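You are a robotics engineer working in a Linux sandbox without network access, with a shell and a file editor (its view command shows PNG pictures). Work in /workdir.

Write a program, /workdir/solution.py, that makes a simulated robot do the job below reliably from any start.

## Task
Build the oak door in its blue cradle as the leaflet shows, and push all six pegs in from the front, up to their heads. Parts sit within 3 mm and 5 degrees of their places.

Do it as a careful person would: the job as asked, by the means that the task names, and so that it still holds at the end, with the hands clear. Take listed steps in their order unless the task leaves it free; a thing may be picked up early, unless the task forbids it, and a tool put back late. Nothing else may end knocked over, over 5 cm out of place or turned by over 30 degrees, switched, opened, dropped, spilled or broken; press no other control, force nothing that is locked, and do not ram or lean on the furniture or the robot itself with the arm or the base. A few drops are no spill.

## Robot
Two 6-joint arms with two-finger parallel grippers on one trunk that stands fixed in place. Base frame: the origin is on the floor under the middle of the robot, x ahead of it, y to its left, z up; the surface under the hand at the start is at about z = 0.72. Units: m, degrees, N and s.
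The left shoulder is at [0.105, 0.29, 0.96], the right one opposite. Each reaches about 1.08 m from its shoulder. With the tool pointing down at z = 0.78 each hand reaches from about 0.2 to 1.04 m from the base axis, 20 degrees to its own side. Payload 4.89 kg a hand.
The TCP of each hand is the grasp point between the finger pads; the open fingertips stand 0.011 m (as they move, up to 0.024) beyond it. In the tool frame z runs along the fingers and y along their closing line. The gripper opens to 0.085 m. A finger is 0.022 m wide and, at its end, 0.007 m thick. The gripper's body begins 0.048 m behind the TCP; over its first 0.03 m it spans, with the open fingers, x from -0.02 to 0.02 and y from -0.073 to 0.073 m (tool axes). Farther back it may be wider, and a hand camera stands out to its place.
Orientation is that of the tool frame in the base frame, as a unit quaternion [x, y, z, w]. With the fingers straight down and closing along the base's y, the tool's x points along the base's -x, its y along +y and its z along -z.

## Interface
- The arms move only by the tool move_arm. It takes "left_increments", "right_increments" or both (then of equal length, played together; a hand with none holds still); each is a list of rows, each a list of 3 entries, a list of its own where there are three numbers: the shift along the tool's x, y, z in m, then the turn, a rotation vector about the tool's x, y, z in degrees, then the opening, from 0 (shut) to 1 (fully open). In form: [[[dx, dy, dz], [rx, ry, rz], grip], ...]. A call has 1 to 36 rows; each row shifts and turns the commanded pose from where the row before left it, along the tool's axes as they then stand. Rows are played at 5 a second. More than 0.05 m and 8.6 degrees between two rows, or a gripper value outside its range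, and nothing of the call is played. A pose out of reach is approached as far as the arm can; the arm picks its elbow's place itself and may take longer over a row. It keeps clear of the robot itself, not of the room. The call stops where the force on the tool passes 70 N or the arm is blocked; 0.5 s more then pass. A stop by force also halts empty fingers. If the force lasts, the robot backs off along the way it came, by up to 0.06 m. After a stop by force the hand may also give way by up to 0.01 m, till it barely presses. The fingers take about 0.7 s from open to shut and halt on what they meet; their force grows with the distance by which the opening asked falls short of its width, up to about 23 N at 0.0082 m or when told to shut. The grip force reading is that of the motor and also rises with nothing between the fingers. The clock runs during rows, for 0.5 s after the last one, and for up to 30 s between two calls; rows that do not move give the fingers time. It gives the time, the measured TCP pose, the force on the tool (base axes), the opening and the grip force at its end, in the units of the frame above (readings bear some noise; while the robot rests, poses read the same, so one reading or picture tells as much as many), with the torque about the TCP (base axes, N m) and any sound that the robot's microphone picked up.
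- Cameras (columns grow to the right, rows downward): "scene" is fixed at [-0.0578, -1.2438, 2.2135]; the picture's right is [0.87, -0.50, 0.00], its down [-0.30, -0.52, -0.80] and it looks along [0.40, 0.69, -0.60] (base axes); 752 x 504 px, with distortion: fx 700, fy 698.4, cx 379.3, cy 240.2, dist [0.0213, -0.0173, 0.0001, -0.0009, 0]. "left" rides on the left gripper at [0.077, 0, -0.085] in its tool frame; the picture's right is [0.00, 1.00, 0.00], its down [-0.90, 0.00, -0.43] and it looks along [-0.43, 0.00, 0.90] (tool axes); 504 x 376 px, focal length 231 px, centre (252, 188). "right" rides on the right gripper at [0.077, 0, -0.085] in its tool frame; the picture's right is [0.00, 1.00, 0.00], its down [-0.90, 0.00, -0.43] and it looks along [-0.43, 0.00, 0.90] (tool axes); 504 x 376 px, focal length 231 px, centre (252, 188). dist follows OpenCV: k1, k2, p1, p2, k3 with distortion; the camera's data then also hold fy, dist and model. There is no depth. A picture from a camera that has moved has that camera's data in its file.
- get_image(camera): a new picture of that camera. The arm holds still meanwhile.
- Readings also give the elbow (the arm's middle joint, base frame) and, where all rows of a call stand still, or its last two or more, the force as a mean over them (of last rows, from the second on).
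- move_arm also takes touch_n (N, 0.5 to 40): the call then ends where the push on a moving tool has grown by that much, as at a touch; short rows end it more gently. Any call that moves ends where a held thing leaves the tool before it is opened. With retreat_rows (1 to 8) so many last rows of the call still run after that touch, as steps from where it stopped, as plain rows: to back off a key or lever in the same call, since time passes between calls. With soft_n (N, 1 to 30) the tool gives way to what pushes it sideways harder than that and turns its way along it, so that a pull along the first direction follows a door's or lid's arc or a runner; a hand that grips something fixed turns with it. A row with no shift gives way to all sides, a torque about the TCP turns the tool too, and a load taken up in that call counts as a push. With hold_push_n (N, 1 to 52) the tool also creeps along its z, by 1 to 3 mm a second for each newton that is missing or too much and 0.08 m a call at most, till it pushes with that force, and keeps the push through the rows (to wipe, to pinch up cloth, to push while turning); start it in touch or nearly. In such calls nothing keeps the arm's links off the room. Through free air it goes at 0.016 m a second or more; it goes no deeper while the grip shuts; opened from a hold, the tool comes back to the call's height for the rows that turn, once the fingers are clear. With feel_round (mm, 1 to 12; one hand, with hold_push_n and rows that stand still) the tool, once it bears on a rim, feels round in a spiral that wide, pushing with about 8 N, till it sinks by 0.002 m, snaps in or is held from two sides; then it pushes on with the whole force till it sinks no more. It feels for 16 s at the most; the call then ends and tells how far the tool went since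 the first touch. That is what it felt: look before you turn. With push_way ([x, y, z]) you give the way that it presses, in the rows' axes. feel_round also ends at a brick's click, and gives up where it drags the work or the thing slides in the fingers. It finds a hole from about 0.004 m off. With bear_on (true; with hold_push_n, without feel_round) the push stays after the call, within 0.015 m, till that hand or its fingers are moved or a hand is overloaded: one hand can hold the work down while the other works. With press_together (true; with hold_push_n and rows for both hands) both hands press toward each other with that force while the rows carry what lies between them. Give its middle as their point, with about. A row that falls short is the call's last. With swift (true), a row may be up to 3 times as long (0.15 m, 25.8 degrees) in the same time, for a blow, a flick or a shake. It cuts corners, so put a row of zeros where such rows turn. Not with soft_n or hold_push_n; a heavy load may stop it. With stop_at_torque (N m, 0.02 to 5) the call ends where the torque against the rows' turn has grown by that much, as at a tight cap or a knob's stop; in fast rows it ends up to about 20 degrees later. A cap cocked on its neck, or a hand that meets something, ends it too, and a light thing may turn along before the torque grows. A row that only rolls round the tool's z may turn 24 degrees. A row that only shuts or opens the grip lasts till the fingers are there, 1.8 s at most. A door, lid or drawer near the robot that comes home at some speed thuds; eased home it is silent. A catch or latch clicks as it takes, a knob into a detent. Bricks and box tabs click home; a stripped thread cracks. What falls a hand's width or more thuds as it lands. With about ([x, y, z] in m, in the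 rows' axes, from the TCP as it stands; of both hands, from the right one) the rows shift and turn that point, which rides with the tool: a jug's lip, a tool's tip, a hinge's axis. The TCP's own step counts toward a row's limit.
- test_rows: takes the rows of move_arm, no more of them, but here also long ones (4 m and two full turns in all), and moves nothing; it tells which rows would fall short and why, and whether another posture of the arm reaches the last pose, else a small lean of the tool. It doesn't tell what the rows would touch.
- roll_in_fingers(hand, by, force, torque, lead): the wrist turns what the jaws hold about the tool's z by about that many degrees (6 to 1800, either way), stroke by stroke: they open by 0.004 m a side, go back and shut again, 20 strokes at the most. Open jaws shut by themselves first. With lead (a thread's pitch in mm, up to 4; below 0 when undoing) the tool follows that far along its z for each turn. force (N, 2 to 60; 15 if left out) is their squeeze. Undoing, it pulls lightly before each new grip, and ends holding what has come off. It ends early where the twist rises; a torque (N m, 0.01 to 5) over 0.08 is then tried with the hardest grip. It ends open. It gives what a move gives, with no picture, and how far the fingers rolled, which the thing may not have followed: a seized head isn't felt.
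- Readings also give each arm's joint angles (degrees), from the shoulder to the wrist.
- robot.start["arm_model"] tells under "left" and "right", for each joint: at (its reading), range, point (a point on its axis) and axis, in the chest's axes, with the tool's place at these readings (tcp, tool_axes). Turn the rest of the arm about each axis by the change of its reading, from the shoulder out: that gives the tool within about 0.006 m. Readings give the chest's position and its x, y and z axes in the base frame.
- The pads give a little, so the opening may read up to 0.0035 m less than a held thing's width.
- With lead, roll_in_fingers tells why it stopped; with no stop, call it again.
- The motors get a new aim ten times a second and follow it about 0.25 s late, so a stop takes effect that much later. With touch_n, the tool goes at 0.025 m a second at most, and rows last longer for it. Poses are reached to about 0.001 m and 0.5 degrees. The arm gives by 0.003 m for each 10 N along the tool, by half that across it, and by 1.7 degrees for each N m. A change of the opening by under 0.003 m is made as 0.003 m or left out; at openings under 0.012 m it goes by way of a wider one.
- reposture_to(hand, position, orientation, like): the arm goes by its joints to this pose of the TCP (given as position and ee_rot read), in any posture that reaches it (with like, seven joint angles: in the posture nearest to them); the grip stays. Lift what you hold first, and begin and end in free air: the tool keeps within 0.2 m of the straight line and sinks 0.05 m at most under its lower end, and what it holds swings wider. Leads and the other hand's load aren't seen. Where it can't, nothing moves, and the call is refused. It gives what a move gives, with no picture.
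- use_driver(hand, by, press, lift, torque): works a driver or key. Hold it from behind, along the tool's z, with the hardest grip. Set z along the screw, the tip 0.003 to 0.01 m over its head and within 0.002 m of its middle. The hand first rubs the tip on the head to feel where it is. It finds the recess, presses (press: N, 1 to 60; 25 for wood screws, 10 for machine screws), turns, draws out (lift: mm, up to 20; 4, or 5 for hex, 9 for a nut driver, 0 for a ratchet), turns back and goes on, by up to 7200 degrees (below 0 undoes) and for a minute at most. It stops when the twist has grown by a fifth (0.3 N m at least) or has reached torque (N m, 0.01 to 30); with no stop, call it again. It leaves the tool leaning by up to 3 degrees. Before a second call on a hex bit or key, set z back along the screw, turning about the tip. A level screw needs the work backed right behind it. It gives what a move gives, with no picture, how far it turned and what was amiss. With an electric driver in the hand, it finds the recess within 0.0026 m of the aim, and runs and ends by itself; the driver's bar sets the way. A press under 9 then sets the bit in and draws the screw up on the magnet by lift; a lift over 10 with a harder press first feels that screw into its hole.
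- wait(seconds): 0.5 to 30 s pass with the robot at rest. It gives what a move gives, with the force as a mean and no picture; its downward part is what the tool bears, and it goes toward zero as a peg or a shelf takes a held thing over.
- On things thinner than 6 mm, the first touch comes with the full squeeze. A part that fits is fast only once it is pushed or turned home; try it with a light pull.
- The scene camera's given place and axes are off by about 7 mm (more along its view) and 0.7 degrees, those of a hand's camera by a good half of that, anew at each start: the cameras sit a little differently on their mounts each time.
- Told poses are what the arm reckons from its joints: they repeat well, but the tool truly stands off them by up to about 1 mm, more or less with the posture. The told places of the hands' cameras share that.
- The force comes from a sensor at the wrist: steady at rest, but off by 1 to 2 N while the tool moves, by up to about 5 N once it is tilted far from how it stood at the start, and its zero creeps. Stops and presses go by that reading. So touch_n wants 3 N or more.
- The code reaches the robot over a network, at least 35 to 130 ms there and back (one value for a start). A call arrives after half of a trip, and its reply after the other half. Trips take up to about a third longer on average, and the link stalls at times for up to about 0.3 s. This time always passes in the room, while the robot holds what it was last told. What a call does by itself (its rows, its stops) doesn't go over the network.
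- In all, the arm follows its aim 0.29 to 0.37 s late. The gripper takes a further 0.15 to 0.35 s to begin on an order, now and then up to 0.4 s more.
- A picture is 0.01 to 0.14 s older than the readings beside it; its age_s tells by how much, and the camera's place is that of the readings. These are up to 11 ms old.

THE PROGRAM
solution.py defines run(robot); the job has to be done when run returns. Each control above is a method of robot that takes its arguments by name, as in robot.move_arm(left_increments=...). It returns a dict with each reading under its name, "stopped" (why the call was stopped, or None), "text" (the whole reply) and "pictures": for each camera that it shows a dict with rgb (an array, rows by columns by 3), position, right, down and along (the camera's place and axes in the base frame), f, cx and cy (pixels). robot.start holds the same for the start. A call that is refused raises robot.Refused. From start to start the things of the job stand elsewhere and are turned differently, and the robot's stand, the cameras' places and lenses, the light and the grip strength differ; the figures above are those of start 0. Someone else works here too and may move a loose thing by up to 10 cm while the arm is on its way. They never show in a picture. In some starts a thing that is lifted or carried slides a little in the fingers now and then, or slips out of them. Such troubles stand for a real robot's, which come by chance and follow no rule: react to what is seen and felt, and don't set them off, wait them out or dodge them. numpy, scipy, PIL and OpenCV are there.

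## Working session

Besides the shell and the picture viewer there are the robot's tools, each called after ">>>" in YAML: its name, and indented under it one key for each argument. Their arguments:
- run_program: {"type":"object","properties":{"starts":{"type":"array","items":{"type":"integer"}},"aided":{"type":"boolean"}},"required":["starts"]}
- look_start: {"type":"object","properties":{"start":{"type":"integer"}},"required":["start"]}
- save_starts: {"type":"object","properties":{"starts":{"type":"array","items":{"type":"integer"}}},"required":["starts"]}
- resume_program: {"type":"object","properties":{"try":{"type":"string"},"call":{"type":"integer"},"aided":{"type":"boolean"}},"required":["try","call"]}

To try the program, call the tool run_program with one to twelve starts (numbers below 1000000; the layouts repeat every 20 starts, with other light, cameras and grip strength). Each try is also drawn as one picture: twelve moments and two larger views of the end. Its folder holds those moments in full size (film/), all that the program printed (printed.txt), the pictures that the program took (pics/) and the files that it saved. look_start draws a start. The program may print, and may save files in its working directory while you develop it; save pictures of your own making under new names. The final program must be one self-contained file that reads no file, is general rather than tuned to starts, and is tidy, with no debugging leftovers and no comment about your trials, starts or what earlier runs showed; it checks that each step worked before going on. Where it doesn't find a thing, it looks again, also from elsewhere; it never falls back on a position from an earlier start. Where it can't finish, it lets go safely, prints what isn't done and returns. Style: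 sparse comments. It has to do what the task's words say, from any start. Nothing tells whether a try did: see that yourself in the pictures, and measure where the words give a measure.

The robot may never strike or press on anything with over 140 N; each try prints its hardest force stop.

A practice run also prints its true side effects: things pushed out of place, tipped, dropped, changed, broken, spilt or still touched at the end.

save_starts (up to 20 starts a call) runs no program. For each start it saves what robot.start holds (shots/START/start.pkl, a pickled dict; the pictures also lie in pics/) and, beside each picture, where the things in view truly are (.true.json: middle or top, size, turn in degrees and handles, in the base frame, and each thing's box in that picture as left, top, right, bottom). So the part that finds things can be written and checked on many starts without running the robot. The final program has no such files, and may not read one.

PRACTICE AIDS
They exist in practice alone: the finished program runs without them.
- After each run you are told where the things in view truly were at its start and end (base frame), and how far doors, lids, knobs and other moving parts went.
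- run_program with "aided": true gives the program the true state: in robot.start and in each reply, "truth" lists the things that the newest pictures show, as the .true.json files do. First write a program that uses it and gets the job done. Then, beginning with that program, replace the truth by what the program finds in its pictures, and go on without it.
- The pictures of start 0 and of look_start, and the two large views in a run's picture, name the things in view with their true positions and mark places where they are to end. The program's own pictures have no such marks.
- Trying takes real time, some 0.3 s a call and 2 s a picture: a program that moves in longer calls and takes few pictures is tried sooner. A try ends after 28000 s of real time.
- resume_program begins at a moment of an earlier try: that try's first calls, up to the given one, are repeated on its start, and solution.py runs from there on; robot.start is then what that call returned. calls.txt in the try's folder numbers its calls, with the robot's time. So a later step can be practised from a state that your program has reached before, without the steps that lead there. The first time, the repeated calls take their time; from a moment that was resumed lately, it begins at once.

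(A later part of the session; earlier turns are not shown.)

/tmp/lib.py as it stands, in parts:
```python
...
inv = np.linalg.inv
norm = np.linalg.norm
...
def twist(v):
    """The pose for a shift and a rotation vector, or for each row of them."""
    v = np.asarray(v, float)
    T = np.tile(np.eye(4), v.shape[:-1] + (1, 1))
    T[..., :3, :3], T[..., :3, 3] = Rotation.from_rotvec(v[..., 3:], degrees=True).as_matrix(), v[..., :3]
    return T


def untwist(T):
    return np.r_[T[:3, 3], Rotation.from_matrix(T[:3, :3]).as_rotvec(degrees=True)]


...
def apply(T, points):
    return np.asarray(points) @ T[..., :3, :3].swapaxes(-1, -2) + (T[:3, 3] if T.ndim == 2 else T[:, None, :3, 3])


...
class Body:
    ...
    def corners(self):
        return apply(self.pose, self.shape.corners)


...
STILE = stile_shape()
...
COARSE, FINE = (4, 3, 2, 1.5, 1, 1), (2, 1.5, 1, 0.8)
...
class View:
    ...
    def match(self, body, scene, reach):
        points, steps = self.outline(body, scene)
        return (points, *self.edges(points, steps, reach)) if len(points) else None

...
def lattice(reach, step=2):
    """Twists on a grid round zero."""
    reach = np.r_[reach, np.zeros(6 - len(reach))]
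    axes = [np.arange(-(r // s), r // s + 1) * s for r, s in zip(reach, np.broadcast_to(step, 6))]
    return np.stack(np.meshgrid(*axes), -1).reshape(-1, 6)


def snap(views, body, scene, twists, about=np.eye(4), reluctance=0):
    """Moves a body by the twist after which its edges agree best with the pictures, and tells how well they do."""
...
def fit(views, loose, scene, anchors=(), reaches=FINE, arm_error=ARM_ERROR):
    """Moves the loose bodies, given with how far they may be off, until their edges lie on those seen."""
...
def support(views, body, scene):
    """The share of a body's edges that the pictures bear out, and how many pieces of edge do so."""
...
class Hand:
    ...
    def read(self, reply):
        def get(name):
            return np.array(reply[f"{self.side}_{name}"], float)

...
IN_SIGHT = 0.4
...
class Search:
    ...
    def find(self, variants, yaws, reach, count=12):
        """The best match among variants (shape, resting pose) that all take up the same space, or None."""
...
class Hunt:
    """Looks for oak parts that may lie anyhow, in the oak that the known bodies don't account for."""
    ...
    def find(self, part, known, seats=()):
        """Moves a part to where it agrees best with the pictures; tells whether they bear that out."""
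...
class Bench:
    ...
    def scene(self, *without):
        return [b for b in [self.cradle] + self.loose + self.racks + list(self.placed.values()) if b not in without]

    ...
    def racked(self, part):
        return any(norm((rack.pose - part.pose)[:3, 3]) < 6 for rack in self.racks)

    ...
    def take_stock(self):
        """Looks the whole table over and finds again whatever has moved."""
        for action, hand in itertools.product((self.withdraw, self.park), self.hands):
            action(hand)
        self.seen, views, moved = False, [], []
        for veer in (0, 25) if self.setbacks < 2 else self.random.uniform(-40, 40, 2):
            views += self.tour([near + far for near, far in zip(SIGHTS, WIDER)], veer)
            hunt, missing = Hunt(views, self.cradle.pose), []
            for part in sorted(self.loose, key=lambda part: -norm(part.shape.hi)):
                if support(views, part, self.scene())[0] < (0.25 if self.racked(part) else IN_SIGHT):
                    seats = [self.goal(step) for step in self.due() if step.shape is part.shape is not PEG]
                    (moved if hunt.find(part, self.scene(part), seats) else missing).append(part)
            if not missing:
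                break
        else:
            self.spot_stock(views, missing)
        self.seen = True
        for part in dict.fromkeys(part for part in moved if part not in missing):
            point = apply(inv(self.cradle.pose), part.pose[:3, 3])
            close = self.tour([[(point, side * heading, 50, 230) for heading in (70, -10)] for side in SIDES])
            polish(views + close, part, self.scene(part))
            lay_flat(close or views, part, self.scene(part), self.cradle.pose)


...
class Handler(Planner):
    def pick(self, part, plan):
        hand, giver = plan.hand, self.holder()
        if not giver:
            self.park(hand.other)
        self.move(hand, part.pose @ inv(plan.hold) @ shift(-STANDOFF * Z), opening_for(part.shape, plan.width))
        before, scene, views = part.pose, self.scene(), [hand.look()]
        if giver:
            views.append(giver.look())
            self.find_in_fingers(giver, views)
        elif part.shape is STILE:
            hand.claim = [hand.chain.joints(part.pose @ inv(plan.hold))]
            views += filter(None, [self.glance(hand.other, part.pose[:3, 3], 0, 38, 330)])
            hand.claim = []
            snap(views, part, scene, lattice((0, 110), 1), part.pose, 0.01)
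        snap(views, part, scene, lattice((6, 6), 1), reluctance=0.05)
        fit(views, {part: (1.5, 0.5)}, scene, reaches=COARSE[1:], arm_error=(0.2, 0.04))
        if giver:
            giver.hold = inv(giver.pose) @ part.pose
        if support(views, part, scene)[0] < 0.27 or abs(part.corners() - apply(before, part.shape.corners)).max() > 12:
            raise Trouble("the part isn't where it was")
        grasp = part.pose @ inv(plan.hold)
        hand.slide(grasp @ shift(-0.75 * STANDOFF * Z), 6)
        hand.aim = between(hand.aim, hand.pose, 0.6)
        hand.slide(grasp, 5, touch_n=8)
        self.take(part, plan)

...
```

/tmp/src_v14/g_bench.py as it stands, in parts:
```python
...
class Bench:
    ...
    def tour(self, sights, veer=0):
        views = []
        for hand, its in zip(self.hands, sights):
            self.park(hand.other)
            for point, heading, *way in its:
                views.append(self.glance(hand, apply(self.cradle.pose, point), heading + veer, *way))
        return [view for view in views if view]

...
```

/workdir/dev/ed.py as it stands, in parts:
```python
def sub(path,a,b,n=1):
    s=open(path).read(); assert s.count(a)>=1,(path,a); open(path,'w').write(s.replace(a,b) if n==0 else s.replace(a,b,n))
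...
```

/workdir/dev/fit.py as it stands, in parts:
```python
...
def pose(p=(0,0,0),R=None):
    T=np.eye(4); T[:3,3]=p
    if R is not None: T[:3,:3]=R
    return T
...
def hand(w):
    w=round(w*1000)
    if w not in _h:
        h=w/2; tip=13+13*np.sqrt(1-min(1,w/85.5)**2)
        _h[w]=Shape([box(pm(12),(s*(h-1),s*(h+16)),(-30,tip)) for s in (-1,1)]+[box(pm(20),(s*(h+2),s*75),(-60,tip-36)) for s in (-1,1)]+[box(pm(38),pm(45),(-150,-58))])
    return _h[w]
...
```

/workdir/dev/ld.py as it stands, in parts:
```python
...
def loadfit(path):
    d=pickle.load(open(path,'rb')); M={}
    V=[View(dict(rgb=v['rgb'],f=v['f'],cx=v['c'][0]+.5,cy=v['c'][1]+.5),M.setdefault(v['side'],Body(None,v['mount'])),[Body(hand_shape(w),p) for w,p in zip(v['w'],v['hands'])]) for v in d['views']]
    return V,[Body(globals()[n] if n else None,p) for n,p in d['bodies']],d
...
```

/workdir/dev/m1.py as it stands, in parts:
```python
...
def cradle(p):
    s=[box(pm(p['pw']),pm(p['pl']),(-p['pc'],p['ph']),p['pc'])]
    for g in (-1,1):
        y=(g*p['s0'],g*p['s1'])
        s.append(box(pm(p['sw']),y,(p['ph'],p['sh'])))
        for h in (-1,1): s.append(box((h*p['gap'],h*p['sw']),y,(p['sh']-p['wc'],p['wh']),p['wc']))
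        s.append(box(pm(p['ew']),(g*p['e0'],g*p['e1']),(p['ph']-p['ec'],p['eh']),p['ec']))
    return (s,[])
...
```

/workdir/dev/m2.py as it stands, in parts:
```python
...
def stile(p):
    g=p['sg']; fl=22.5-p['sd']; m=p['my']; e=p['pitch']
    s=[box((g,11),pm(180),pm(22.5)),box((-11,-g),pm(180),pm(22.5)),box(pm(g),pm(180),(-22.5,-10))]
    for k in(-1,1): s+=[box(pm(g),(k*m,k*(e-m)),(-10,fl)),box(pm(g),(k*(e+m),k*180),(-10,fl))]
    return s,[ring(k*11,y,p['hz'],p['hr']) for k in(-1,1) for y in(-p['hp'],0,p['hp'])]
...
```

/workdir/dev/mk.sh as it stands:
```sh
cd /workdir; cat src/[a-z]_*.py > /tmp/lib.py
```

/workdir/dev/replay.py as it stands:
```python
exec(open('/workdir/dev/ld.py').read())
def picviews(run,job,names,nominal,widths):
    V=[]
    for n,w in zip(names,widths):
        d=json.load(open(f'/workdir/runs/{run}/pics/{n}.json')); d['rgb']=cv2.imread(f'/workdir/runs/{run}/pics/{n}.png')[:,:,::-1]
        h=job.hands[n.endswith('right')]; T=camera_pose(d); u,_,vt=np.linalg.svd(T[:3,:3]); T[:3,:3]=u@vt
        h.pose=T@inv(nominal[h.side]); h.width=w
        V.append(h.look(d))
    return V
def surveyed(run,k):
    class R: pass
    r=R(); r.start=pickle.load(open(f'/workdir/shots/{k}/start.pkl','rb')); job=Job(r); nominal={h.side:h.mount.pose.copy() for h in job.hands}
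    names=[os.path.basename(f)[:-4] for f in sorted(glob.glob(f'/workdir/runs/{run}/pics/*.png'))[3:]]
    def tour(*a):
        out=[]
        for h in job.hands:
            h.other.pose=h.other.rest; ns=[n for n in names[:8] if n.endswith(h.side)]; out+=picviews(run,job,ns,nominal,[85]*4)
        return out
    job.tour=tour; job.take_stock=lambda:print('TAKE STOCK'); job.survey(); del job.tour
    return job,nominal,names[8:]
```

View /workdir/v/y1.png

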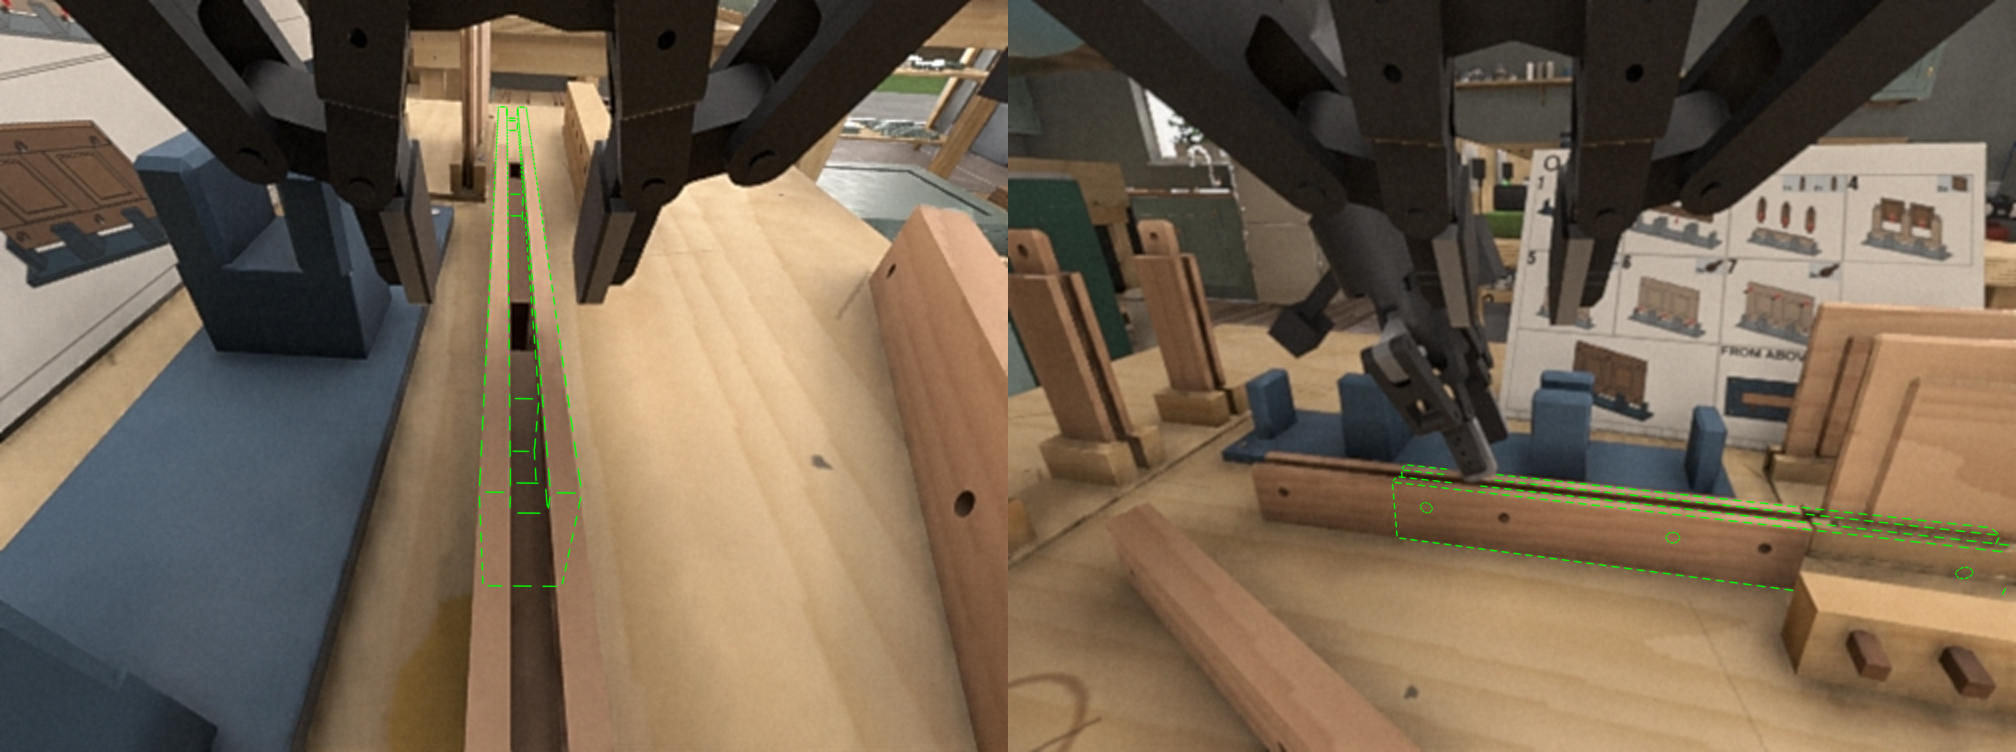

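```bash
cd /workdir; sed -n 200,266p src/e_find.py; cat > solution.py <<'E'
def run(robot):
    s=robot.start
    print({k:s.get(k) for k in ("clock","stopped","left_position","left_contact_force","left_gripper_width","right_position","right_contact_force","right_gripper_width")})
E
```

```text
            part.pose = max(rivals, key=lambda rival: evidence(self.views, rival, known)).pose
        return bool(rivals)


def polish(views, part, scene):
    """Lays a roughly known part on the edges seen; its roll round its length is least sure, so several are tried."""
    reach = np.r_[2, 2, 2, np.degrees(2 / np.hypot(np.roll(part.shape.hi, 1), np.roll(part.shape.hi, 2)))]
    twists, best = np.random.default_rng(0).normal(size=(4000, 6)) * reach, -1
    twists[0] = 0
    for roll in (0, 90, 30, 150, 60, 120):
        rival = Body(part.shape, part.pose @ turn(part.shape.length, roll))
        for scale in (1.5, 1, 0.5):
            snap(views, rival, scene, scale * twists, rival.pose, 0.01)
            turn_right(views, rival, scene, 0)
        fit(views, {rival: tuple(reach)}, scene, reaches=COARSE[2:], arm_error=(0.3, 0.05))
        turn_right(views, rival, scene, 0)
        share = support(views, rival, scene)[0]
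        if share > best + 0.03:
            best, part.pose = share, rival.pose
        if not 0.25 < best < 0.62:
            break


def lay_flat(views, part, scene, table):
    """Most fallen parts rest on a face, so each such lie is tried, and kept unless the pictures speak against it."""
    shape, local = part.shape, inv(table) @ part.pose
    along, size = local[:3, :3] @ shape.length, norm(shape.hi)
    if abs(along[2]) > 0.5 or local[2, 3] > 40:
        return
    floor = 0.5 + 11.6 * PLATE.holds(local[None, :3, 3] * (1, 1, 0))[0]
    place = table @ shift(*local[:2, 3], floor) @ turn(Z, np.degrees(np.arctan2(along[1], along[0])))
    rivals = [Body(shape, place @ shift(-apply(rest, shape.corners)[:, 2].min() * Z) @ rest)
              for rest in QUARTER_TURNS if rest[0, :3] @ shape.length > 0.5]
    reach, turning = min(size / 5, 16), np.degrees(5 / size)
    slides = lattice((reach, reach, 0, 0, 0, turning), (reach / 10, reach / 10, 1, 1, 1, turning / 4))
    for rival in rivals:
        snap(views, rival, scene, slides, place, 0.02)
    flat = max(rivals, key=lambda rival: evidence(views, rival, scene))
    level = firmness((1, 1, 0.2, 0.05, 0.05, turning / 4), inv(place) @ flat.pose)
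    fit(views, {flat: level}, scene, reaches=COARSE[2:], arm_error=(0.3, 0.05))
    turn_right(views, flat, scene, 0)
    if evidence(views, flat, scene) > 0.9 * evidence(views, part, scene):
        part.pose = flat.pose


def trace_peg(view, peg):
    """Swings a held peg until its ends lie on the steps of brightness seen from above; tells how clear they are."""
    marks = [(19.5, 0, 2.1), (-2.5, 4.3, 5), (-2.5, -4.3, 5), (-19.5, 2, -5), (-19.5, -2, -5)]
    weights = (2, 0.5, 0.5, -1, -1)
    sharp, soft = (cv2.GaussianBlur(view.image[..., 1], (0, 0), blur) for blur in (0.7, 4))
    rise = np.tanh(cv2.Sobel(sharp, -1, 0, 1) / (1.5 * soft + 15))
    head = shift(apply(peg.pose, -11 * X) - view.eye()) @ view.camera()
    slides = lattice((0, 6, 0, 25), (1, 0.2, 1, 0.5, 1, 1))
    poses = head @ twist(slides) @ inv(head) @ peg.pose
    seen = cv2.remap(rise, view.project(apply(poses, marks)).astype(np.float32), None, cv2.INTER_CUBIC) @ weights
    best = (seen - 0.3 * norm(slides / (1, 6, 1, 25, 1, 1), axis=1)).argmax()
    peg.pose = poses[best]
    return seen[best]


def turn_right(views, part, scene, doubt=0.3):
    """Turns a part over if the pictures show it to be the other way round."""
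    others, judge = [body for body in scene if body is not part], hollowness if part.shape in HOLLOWS else evidence
    flips = [np.eye(4)] + HALF_TURNS * (part.shape in (STILE, END_RAIL) or part.shape is PEG and not doubt)
    scores = [judge(views, Body(part.shape, part.pose @ flip), others) for flip in flips]
    if max(scores) > scores[0] + doubt:
        part.pose = part.pose @ flips[np.argmax(scores)]
```

>>> resume_program:
  try: "045_start213"
  call: 91

```text
start 213: the program ran to its end; ended at 221 s after 0 calls; force stops 1, the hardest at 87 N; side effects: door stile is still touched; picture: runs/050_start213/film.png
truly, at the start (base frame, m): grooved door stile middle [0.802, 0.097, 0.742], turned -88.0 degrees; grooved door stile middle [0.658, 0.15, 0.742], turned -113.0 degrees; end door rail middle [0.71, 0.44, 0.823], turned -90.0 degrees; centre door rail middle [0.91, 0.44, 0.823], turned -90.0 degrees; end door rail middle [0.81, 0.44, 0.823], turned -90.0 degrees; raised door panel middle [0.84, -0.17, 0.798], turned -90.0 degrees; raised door panel middle [0.92, -0.17, 0.798], turned -90.0 degrees; square headed peg middle [0.741, -0.085, 0.753], turned -90.0 degrees; square headed peg middle [0.741, -0.123, 0.753], turned -90.0 degrees; square headed peg middle [0.741, -0.161, 0.753], turned -90.0 degrees; square headed peg middle [0.741, -0.199, 0.753], turned -90.0 degrees; square headed peg middle [0.741, -0.237, 0.753], turned -90.0 degrees; square headed peg middle [0.741, -0.275, 0.753], turned -90.0 degrees
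truly, at the end (base frame, m): grooved door stile middle [0.743, -0.056, 0.912], turned 117.0 degrees; grooved door stile middle [0.621, 0.133, 0.742], turned -100.0 degrees; end door rail middle [0.71, 0.44, 0.823], turned -90.0 degrees; centre door rail middle [0.91, 0.44, 0.823], turned -90.0 degrees; end door rail middle [0.81, 0.44, 0.823], turned -90.0 degrees; raised door panel middle [0.844, -0.17, 0.798], turned -90.0 degrees; raised door panel middle [0.92, -0.17, 0.798], turned -90.0 degrees; square headed peg middle [0.741, -0.085, 0.753], turned -88.0 degrees; square headed peg middle [0.741, -0.124, 0.752], turned -90.0 degrees; square headed peg middle [0.741, -0.161, 0.753], turned -86.0 degrees; square headed peg middle [0.741, -0.199, 0.753], turned -90.0 degrees; square headed peg middle [0.741, -0.237, 0.753], turned -90.0 degrees; square headed peg middle [0.741, -0.275, 0.753], turned -90.0 degrees; door leaflet middle [1.06, -0.07, 0.853], turned -93.0 degrees
{'clock': 220.9, 'stopped': 'stopped in row 9 (right hand): the force on the tool passed its limit at 87 N (the readings are from after the stop); the commanded pose is now the measured one', 'left_position': [0.3791, 0.4394, 1.1097], 'left_contact_force': [0.5, -0.2, 0.4], 'left_gripper_width': 0.0197, 'right_position': [0.7236, -0.0172, 0.9448], 'right_contact_force': [-5.3, -3.3, -2.9], 'right_gripper_width': 0.0813}
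```

```bash
cd /workdir; cp /tmp/solution_v14.py solution.py
```

```text
(no output)
```

```bash
cd /workdir; export OMP_NUM_THREADS=1 OPENBLAS_NUM_THREADS=1; cat > /tmp/y2.py <<'E'
exec(open('/workdir/dev/ld.py').read())
import re
cases=[]
for run in sorted(glob.glob('/workdir/runs/03[5689]_*')+glob.glob('/workdir/runs/046_*')):
    if not os.path.exists(run+'/log.txt'): continue
    L=open(run+'/log.txt').read().split('\n')
    for i,l in enumerate(L):
        if l.startswith('== pick stile') and 'giver' not in l:
            for j in range(i+1,min(i+12,len(L))):
                m=re.match(r'  fit(\d+) stile',L[j])
                if m:
                    if 'TROUBLE' not in L[j+1] and os.path.exists(f'{run}/fit{m[1]}.pkl'): cases.append(f'{run}/fit{m[1]}.pkl')
                    break
def close(V,part,scene):
    snap(V,part,scene,lattice((6,6),1),reluctance=0.05); fit(V,{part:(1.5,.5)},scene,reaches=COARSE[1:],arm_error=(.2,.04))
def old(V,part,scene):
    snap(V,part,scene,lattice((0,110),1),part.pose,0.01); close(V,part,scene)
def new1(V,part,scene):
    snap(V[-1:],part,scene,lattice((0,110),1),part.pose,0.01); close(V,part,scene)
def new2(V,part,scene):
    close(V,part,scene); snap(V[-1:],part,scene,lattice((0,110),1),part.pose,0.01); close(V,part,scene)
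def new3(V,part,scene):
    close(V,part,scene); snap(V,part,scene,lattice((0,110),1),part.pose,0.01); close(V,part,scene)
rng=np.random.default_rng(1); T={}
cases=cases[int(sys.argv[1])::2][-30:]; print(len(cases))
for f in cases:
    V,B,d=loadfit(f); part=B[0]; H=[v.hand.pose for v in V]; close(V,part,B); ref=part.pose
    if len(V)<2: print('no witness',f[-28:])
    for dy in (0,0,0,rng.uniform(20,100),-rng.uniform(20,100)):
        p0=ref@twist(np.r_[rng.uniform(-6,6),dy+rng.uniform(-3,3),rng.uniform(-3,3),rng.uniform(-1,1),rng.uniform(-2,2),rng.uniform(-.8,.8)])
        for m in (old,new1,new2,new3):
            for v,h in zip(V,H): v.hand.pose=h
            part.pose=p0; m(V,part,B); e=abs(untwist(inv(ref)@part.pose)[:3]).max()
            flag=support(V,part,B)[0]<.27 or abs(part.corners()-apply(p0,STILE.corners)).max()>12
            key=(m.__name__,'still' if dy==0 else 'moved','right' if e<4 else 'near' if e<12 else 'WRONG','flag' if flag else 'go'); T[key]=T.get(key,0)+1
for k in sorted(T): print(k,T[k])
E
(timeout 560 python3 /tmp/y2.py 0 > /tmp/z0.txt 2>&1 & timeout 560 python3 /tmp/y2.py 1 > /tmp/z1.txt 2>&1; wait); paste /tmp/z0.txt /tmp/z1.txt | column -t -s $'\t'
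```

```text
bash: column: command not found
```

```bash
cat /tmp/z0.txt; cat /tmp/z1.txt
```

```text
30
('new1', 'moved', 'WRONG', 'flag') 1
('new1', 'moved', 'WRONG', 'go') 1
('new1', 'moved', 'near', 'flag') 5
('new1', 'moved', 'right', 'flag') 53
('new1', 'still', 'WRONG', 'flag') 1
('new1', 'still', 'right', 'go') 89
('new2', 'moved', 'near', 'flag') 2
('new2', 'moved', 'right', 'flag') 58
('new2', 'still', 'right', 'go') 90
('new3', 'moved', 'WRONG', 'flag') 7
('new3', 'moved', 'WRONG', 'go') 16
('new3', 'moved', 'near', 'flag') 1
('new3', 'moved', 'right', 'flag') 36
('new3', 'still', 'right', 'go') 90
('old', 'moved', 'WRONG', 'flag') 5
('old', 'moved', 'WRONG', 'go') 8
('old', 'moved', 'near', 'flag') 3
('old', 'moved', 'right', 'flag') 44
('old', 'still', 'WRONG', 'flag') 1
('old', 'still', 'right', 'go') 89
30
('new1', 'moved', 'WRONG', 'flag') 4
('new1', 'moved', 'WRONG', 'go') 1
('new1', 'moved', 'near', 'flag') 3
('new1', 'moved', 'right', 'flag') 52
('new1', 'still', 'WRONG', 'flag') 3
('new1', 'still', 'right', 'go') 87
('new2', 'moved', 'WRONG', 'flag') 1
('new2', 'moved', 'WRONG', 'go') 1
('new2', 'moved', 'right', 'flag') 58
('new2', 'still', 'near', 'go') 1
('new2', 'still', 'right', 'go') 89
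('new3', 'moved', 'WRONG', 'flag') 8
('new3', 'moved', 'WRONG', 'go') 12
('new3', 'moved', 'right', 'flag') 40
('new3', 'still', 'near', 'go') 1
('new3', 'still', 'right', 'go') 89
('old', 'moved', 'WRONG', 'flag') 7
('old', 'moved', 'WRONG', 'go') 9
('old', 'moved', 'near', 'flag') 2
('old', 'moved', 'right', 'flag') 42
('old', 'still', 'WRONG', 'flag') 2
('old', 'still', 'WRONG', 'go') 1
('old', 'still', 'near', 'go') 1
('old', 'still', 'right', 'go') 86
```

```bash
cd /workdir; export OMP_NUM_THREADS=1 OPENBLAS_NUM_THREADS=1; tail -8 src/g_bench.py; cat dev/ed.py; cat > /tmp/y3.py <<'E'
exec(open('/workdir/dev/ld.py').read())
rng=np.random.default_rng(2); T={}
fs=[f for f in sorted(glob.glob('/workdir/runs/03[5689]_*/tour[2-5].pkl')+glob.glob('/workdir/runs/046_*/tour2.pkl')) if '186' not in f]
n=0
for f in fs[int(sys.argv[1])::2]:
    V,B,d=loadfit(f)
    if len(V)<8: continue
    for part in B:
        if part.shape is STILE and 730<part.pose[2,3]<760 and support(V,part,B)[0]>.5:
            ref=part.pose; n+=1
            for dy in (0,0,0,rng.uniform(15,100),-rng.uniform(15,100),rng.uniform(15,100),-rng.uniform(15,100)):
                p0=ref@twist(np.r_[rng.uniform(-2,2),dy,rng.uniform(-1,1),0,rng.uniform(-1,1),rng.uniform(-.5,.5)]); part.pose=p0
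                s0=support(V,part,B)[0]<.4; snap(V,part,B,lattice((0,110),1),p0,.01); slid=norm((part.pose-p0)[:3,3])>6; s1=support(V,part,B)[0]<.4
                e=abs(untwist(inv(ref)@part.pose)[1])
                key=('still' if dy==0 else 'moved','old hunts' if s0 else 'old accepts','new hunts' if slid or s1 else 'new accepts','right' if e<6 else 'off'); T[key]=T.get(key,0)+1
            part.pose=ref
print(n)
for k in sorted(T): print(k,T[k])
E
(timeout 560 python3 /tmp/y3.py 0 > /tmp/z0.txt 2>&1 & timeout 560 python3 /tmp/y3.py 1 > /tmp/z1.txt 2>&1; wait); cat /tmp/z0.txt /tmp/z1.txt
```

```text
        else:
            self.spot_stock(views, missing)
        self.seen = True
        for part in dict.fromkeys(part for part in moved if part not in missing):
            point = apply(inv(self.cradle.pose), part.pose[:3, 3])
            close = self.tour([[(point, side * heading, 50, 230) for heading in (70, -10)] for side in SIDES])
            polish(views + close, part, self.scene(part))
            lay_flat(close or views, part, self.scene(part), self.cradle.pose)
def sub(path,a,b,n=1):
    s=open(path).read(); assert s.count(a)>=1,(path,a); open(path,'w').write(s.replace(a,b) if n==0 else s.replace(a,b,n))
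def cut(path,a,b,new):
    s=open(path).read(); i=s.index(a); j=len(s) if b is None else s.index(b,i); open(path,'w').write(s[:i]+new+s[j:])
A,B,C,D,E,F,G,H=['/workdir/src/'+n for n in 'a_shapes.py b_arm.py c_vision.py d_hand.py e_find.py f_steps.py g_bench.py h_job.py'.split()]
1
('moved', 'old accepts', 'new hunts', 'right') 1
('moved', 'old hunts', 'new hunts', 'right') 3
('still', 'old accepts', 'new accepts', 'right') 3
17
('moved', 'old accepts', 'new hunts', 'right') 14
('moved', 'old hunts', 'new hunts', 'off') 2
('moved', 'old hunts', 'new hunts', 'right') 52
('still', 'old accepts', 'new accepts', 'right') 27
('still', 'old hunts', 'new hunts', 'right') 24
```

```bash
cd /workdir; export OMP_NUM_THREADS=1 OPENBLAS_NUM_THREADS=1; python3 - <<'E'
exec(open('dev/ed.py').read())
sub(E,'''def lay_flat(views, part, scene, table):''','''def slide_along(views, stile, scene):
    """Searches along a stile's length, where its long edges fit anywhere; gives how far it moved."""
    before = stile.pose
    snap(views, stile, scene, lattice((0, 110), 1), before, 0.01)
    return norm((stile.pose - before)[:3, 3])


def close_in(views, part, scene):
    snap(views, part, scene, lattice((6, 6), 1), reluctance=0.05)
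    fit(views, {part: (1.5, 0.5)}, scene, reaches=COARSE[1:], arm_error=(0.2, 0.04))


def lay_flat(views, part, scene, table):''')
sub(H,'''            snap(views, part, scene, lattice((0, 110), 1), part.pose, 0.01)
        snap(views, part, scene, lattice((6, 6), 1), reluctance=0.05)
        fit(views, {part: (1.5, 0.5)}, scene, reaches=COARSE[1:], arm_error=(0.2, 0.04))
''','''            close_in(views, part, scene)
            slide_along(views[-1:], part, scene)
        close_in(views, part, scene)
''')
sub(G,'''                if support(views, part, self.scene())[0] < (0.25 if self.racked(part) else IN_SIGHT):
''','''                slid = part.shape is STILE and slide_along(views, part, self.scene()) > 6
                if slid or support(views, part, self.scene())[0] < (0.25 if self.racked(part) else IN_SIGHT):
''')
E
sh dev/mk.sh; awk 'length>120' /tmp/lib.py | wc -l; cat > /tmp/y4.py <<'E'
exec(open('/workdir/dev/replay.py').read())
run='045_start213'; job,nominal,names=surveyed(run,213)
part=job.loose[1]; scene=job.scene(); before=part.pose
V=picviews(run,job,['029_left','032_right'],nominal,[40,20])
close_in(V,part,scene); print(slide_along(V[-1:],part,scene)); close_in(V,part,scene)
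print(untwist(part.pose),support(V,part,scene),abs(part.corners()-apply(before,STILE.corners)).max())
part.pose=twist(np.array([805.23,-8.13,742.58,0.42,1.72,2.21])); print('wrong',part.pose[:3,3])
V=[]
for h in job.hands:
    h.other.pose=h.other.rest; V+=picviews(run,job,[n for n in names[2:13] if n.endswith(h.side)],nominal,[20]*9)
print(support(V,part,scene),slide_along(V,part,scene),part.pose[:3,3],support(V,part,scene))
print(Hunt(V,job.cradle.pose).find(part,job.scene(part)),untwist(part.pose))
E
python3 /tmp/y4.py
```

```text
0
1.1368683772161603e-13
[801.36  96.25 742.99   0.07   1.42   2.07] (np.float64(0.7389558739078523), np.float64(240.675897517379)) 8.140143987683587
wrong [805.23  -8.13 742.58]
(np.float64(0.5248954298595812), np.float64(641.7078461908666)) 105.0 [801.19  96.79 743.41] (np.float64(0.7106593668040757), np.float64(834.4420920895114))
True [ 801.88   97.3   742.68   -0.01   -0.   -178.  ]
```

```bash
cd /workdir; sh dev/mk.sh; cp /tmp/lib.py solution.py; cp solution.py /tmp/solution_v15.py; cp -r src /tmp/src_v15; diff /tmp/solution_v14.py solution.py | grep -c '^[<>]'; grep -c -E "pickle|truth|imwrite|open\(" solution.py
```

```text
21
0
```

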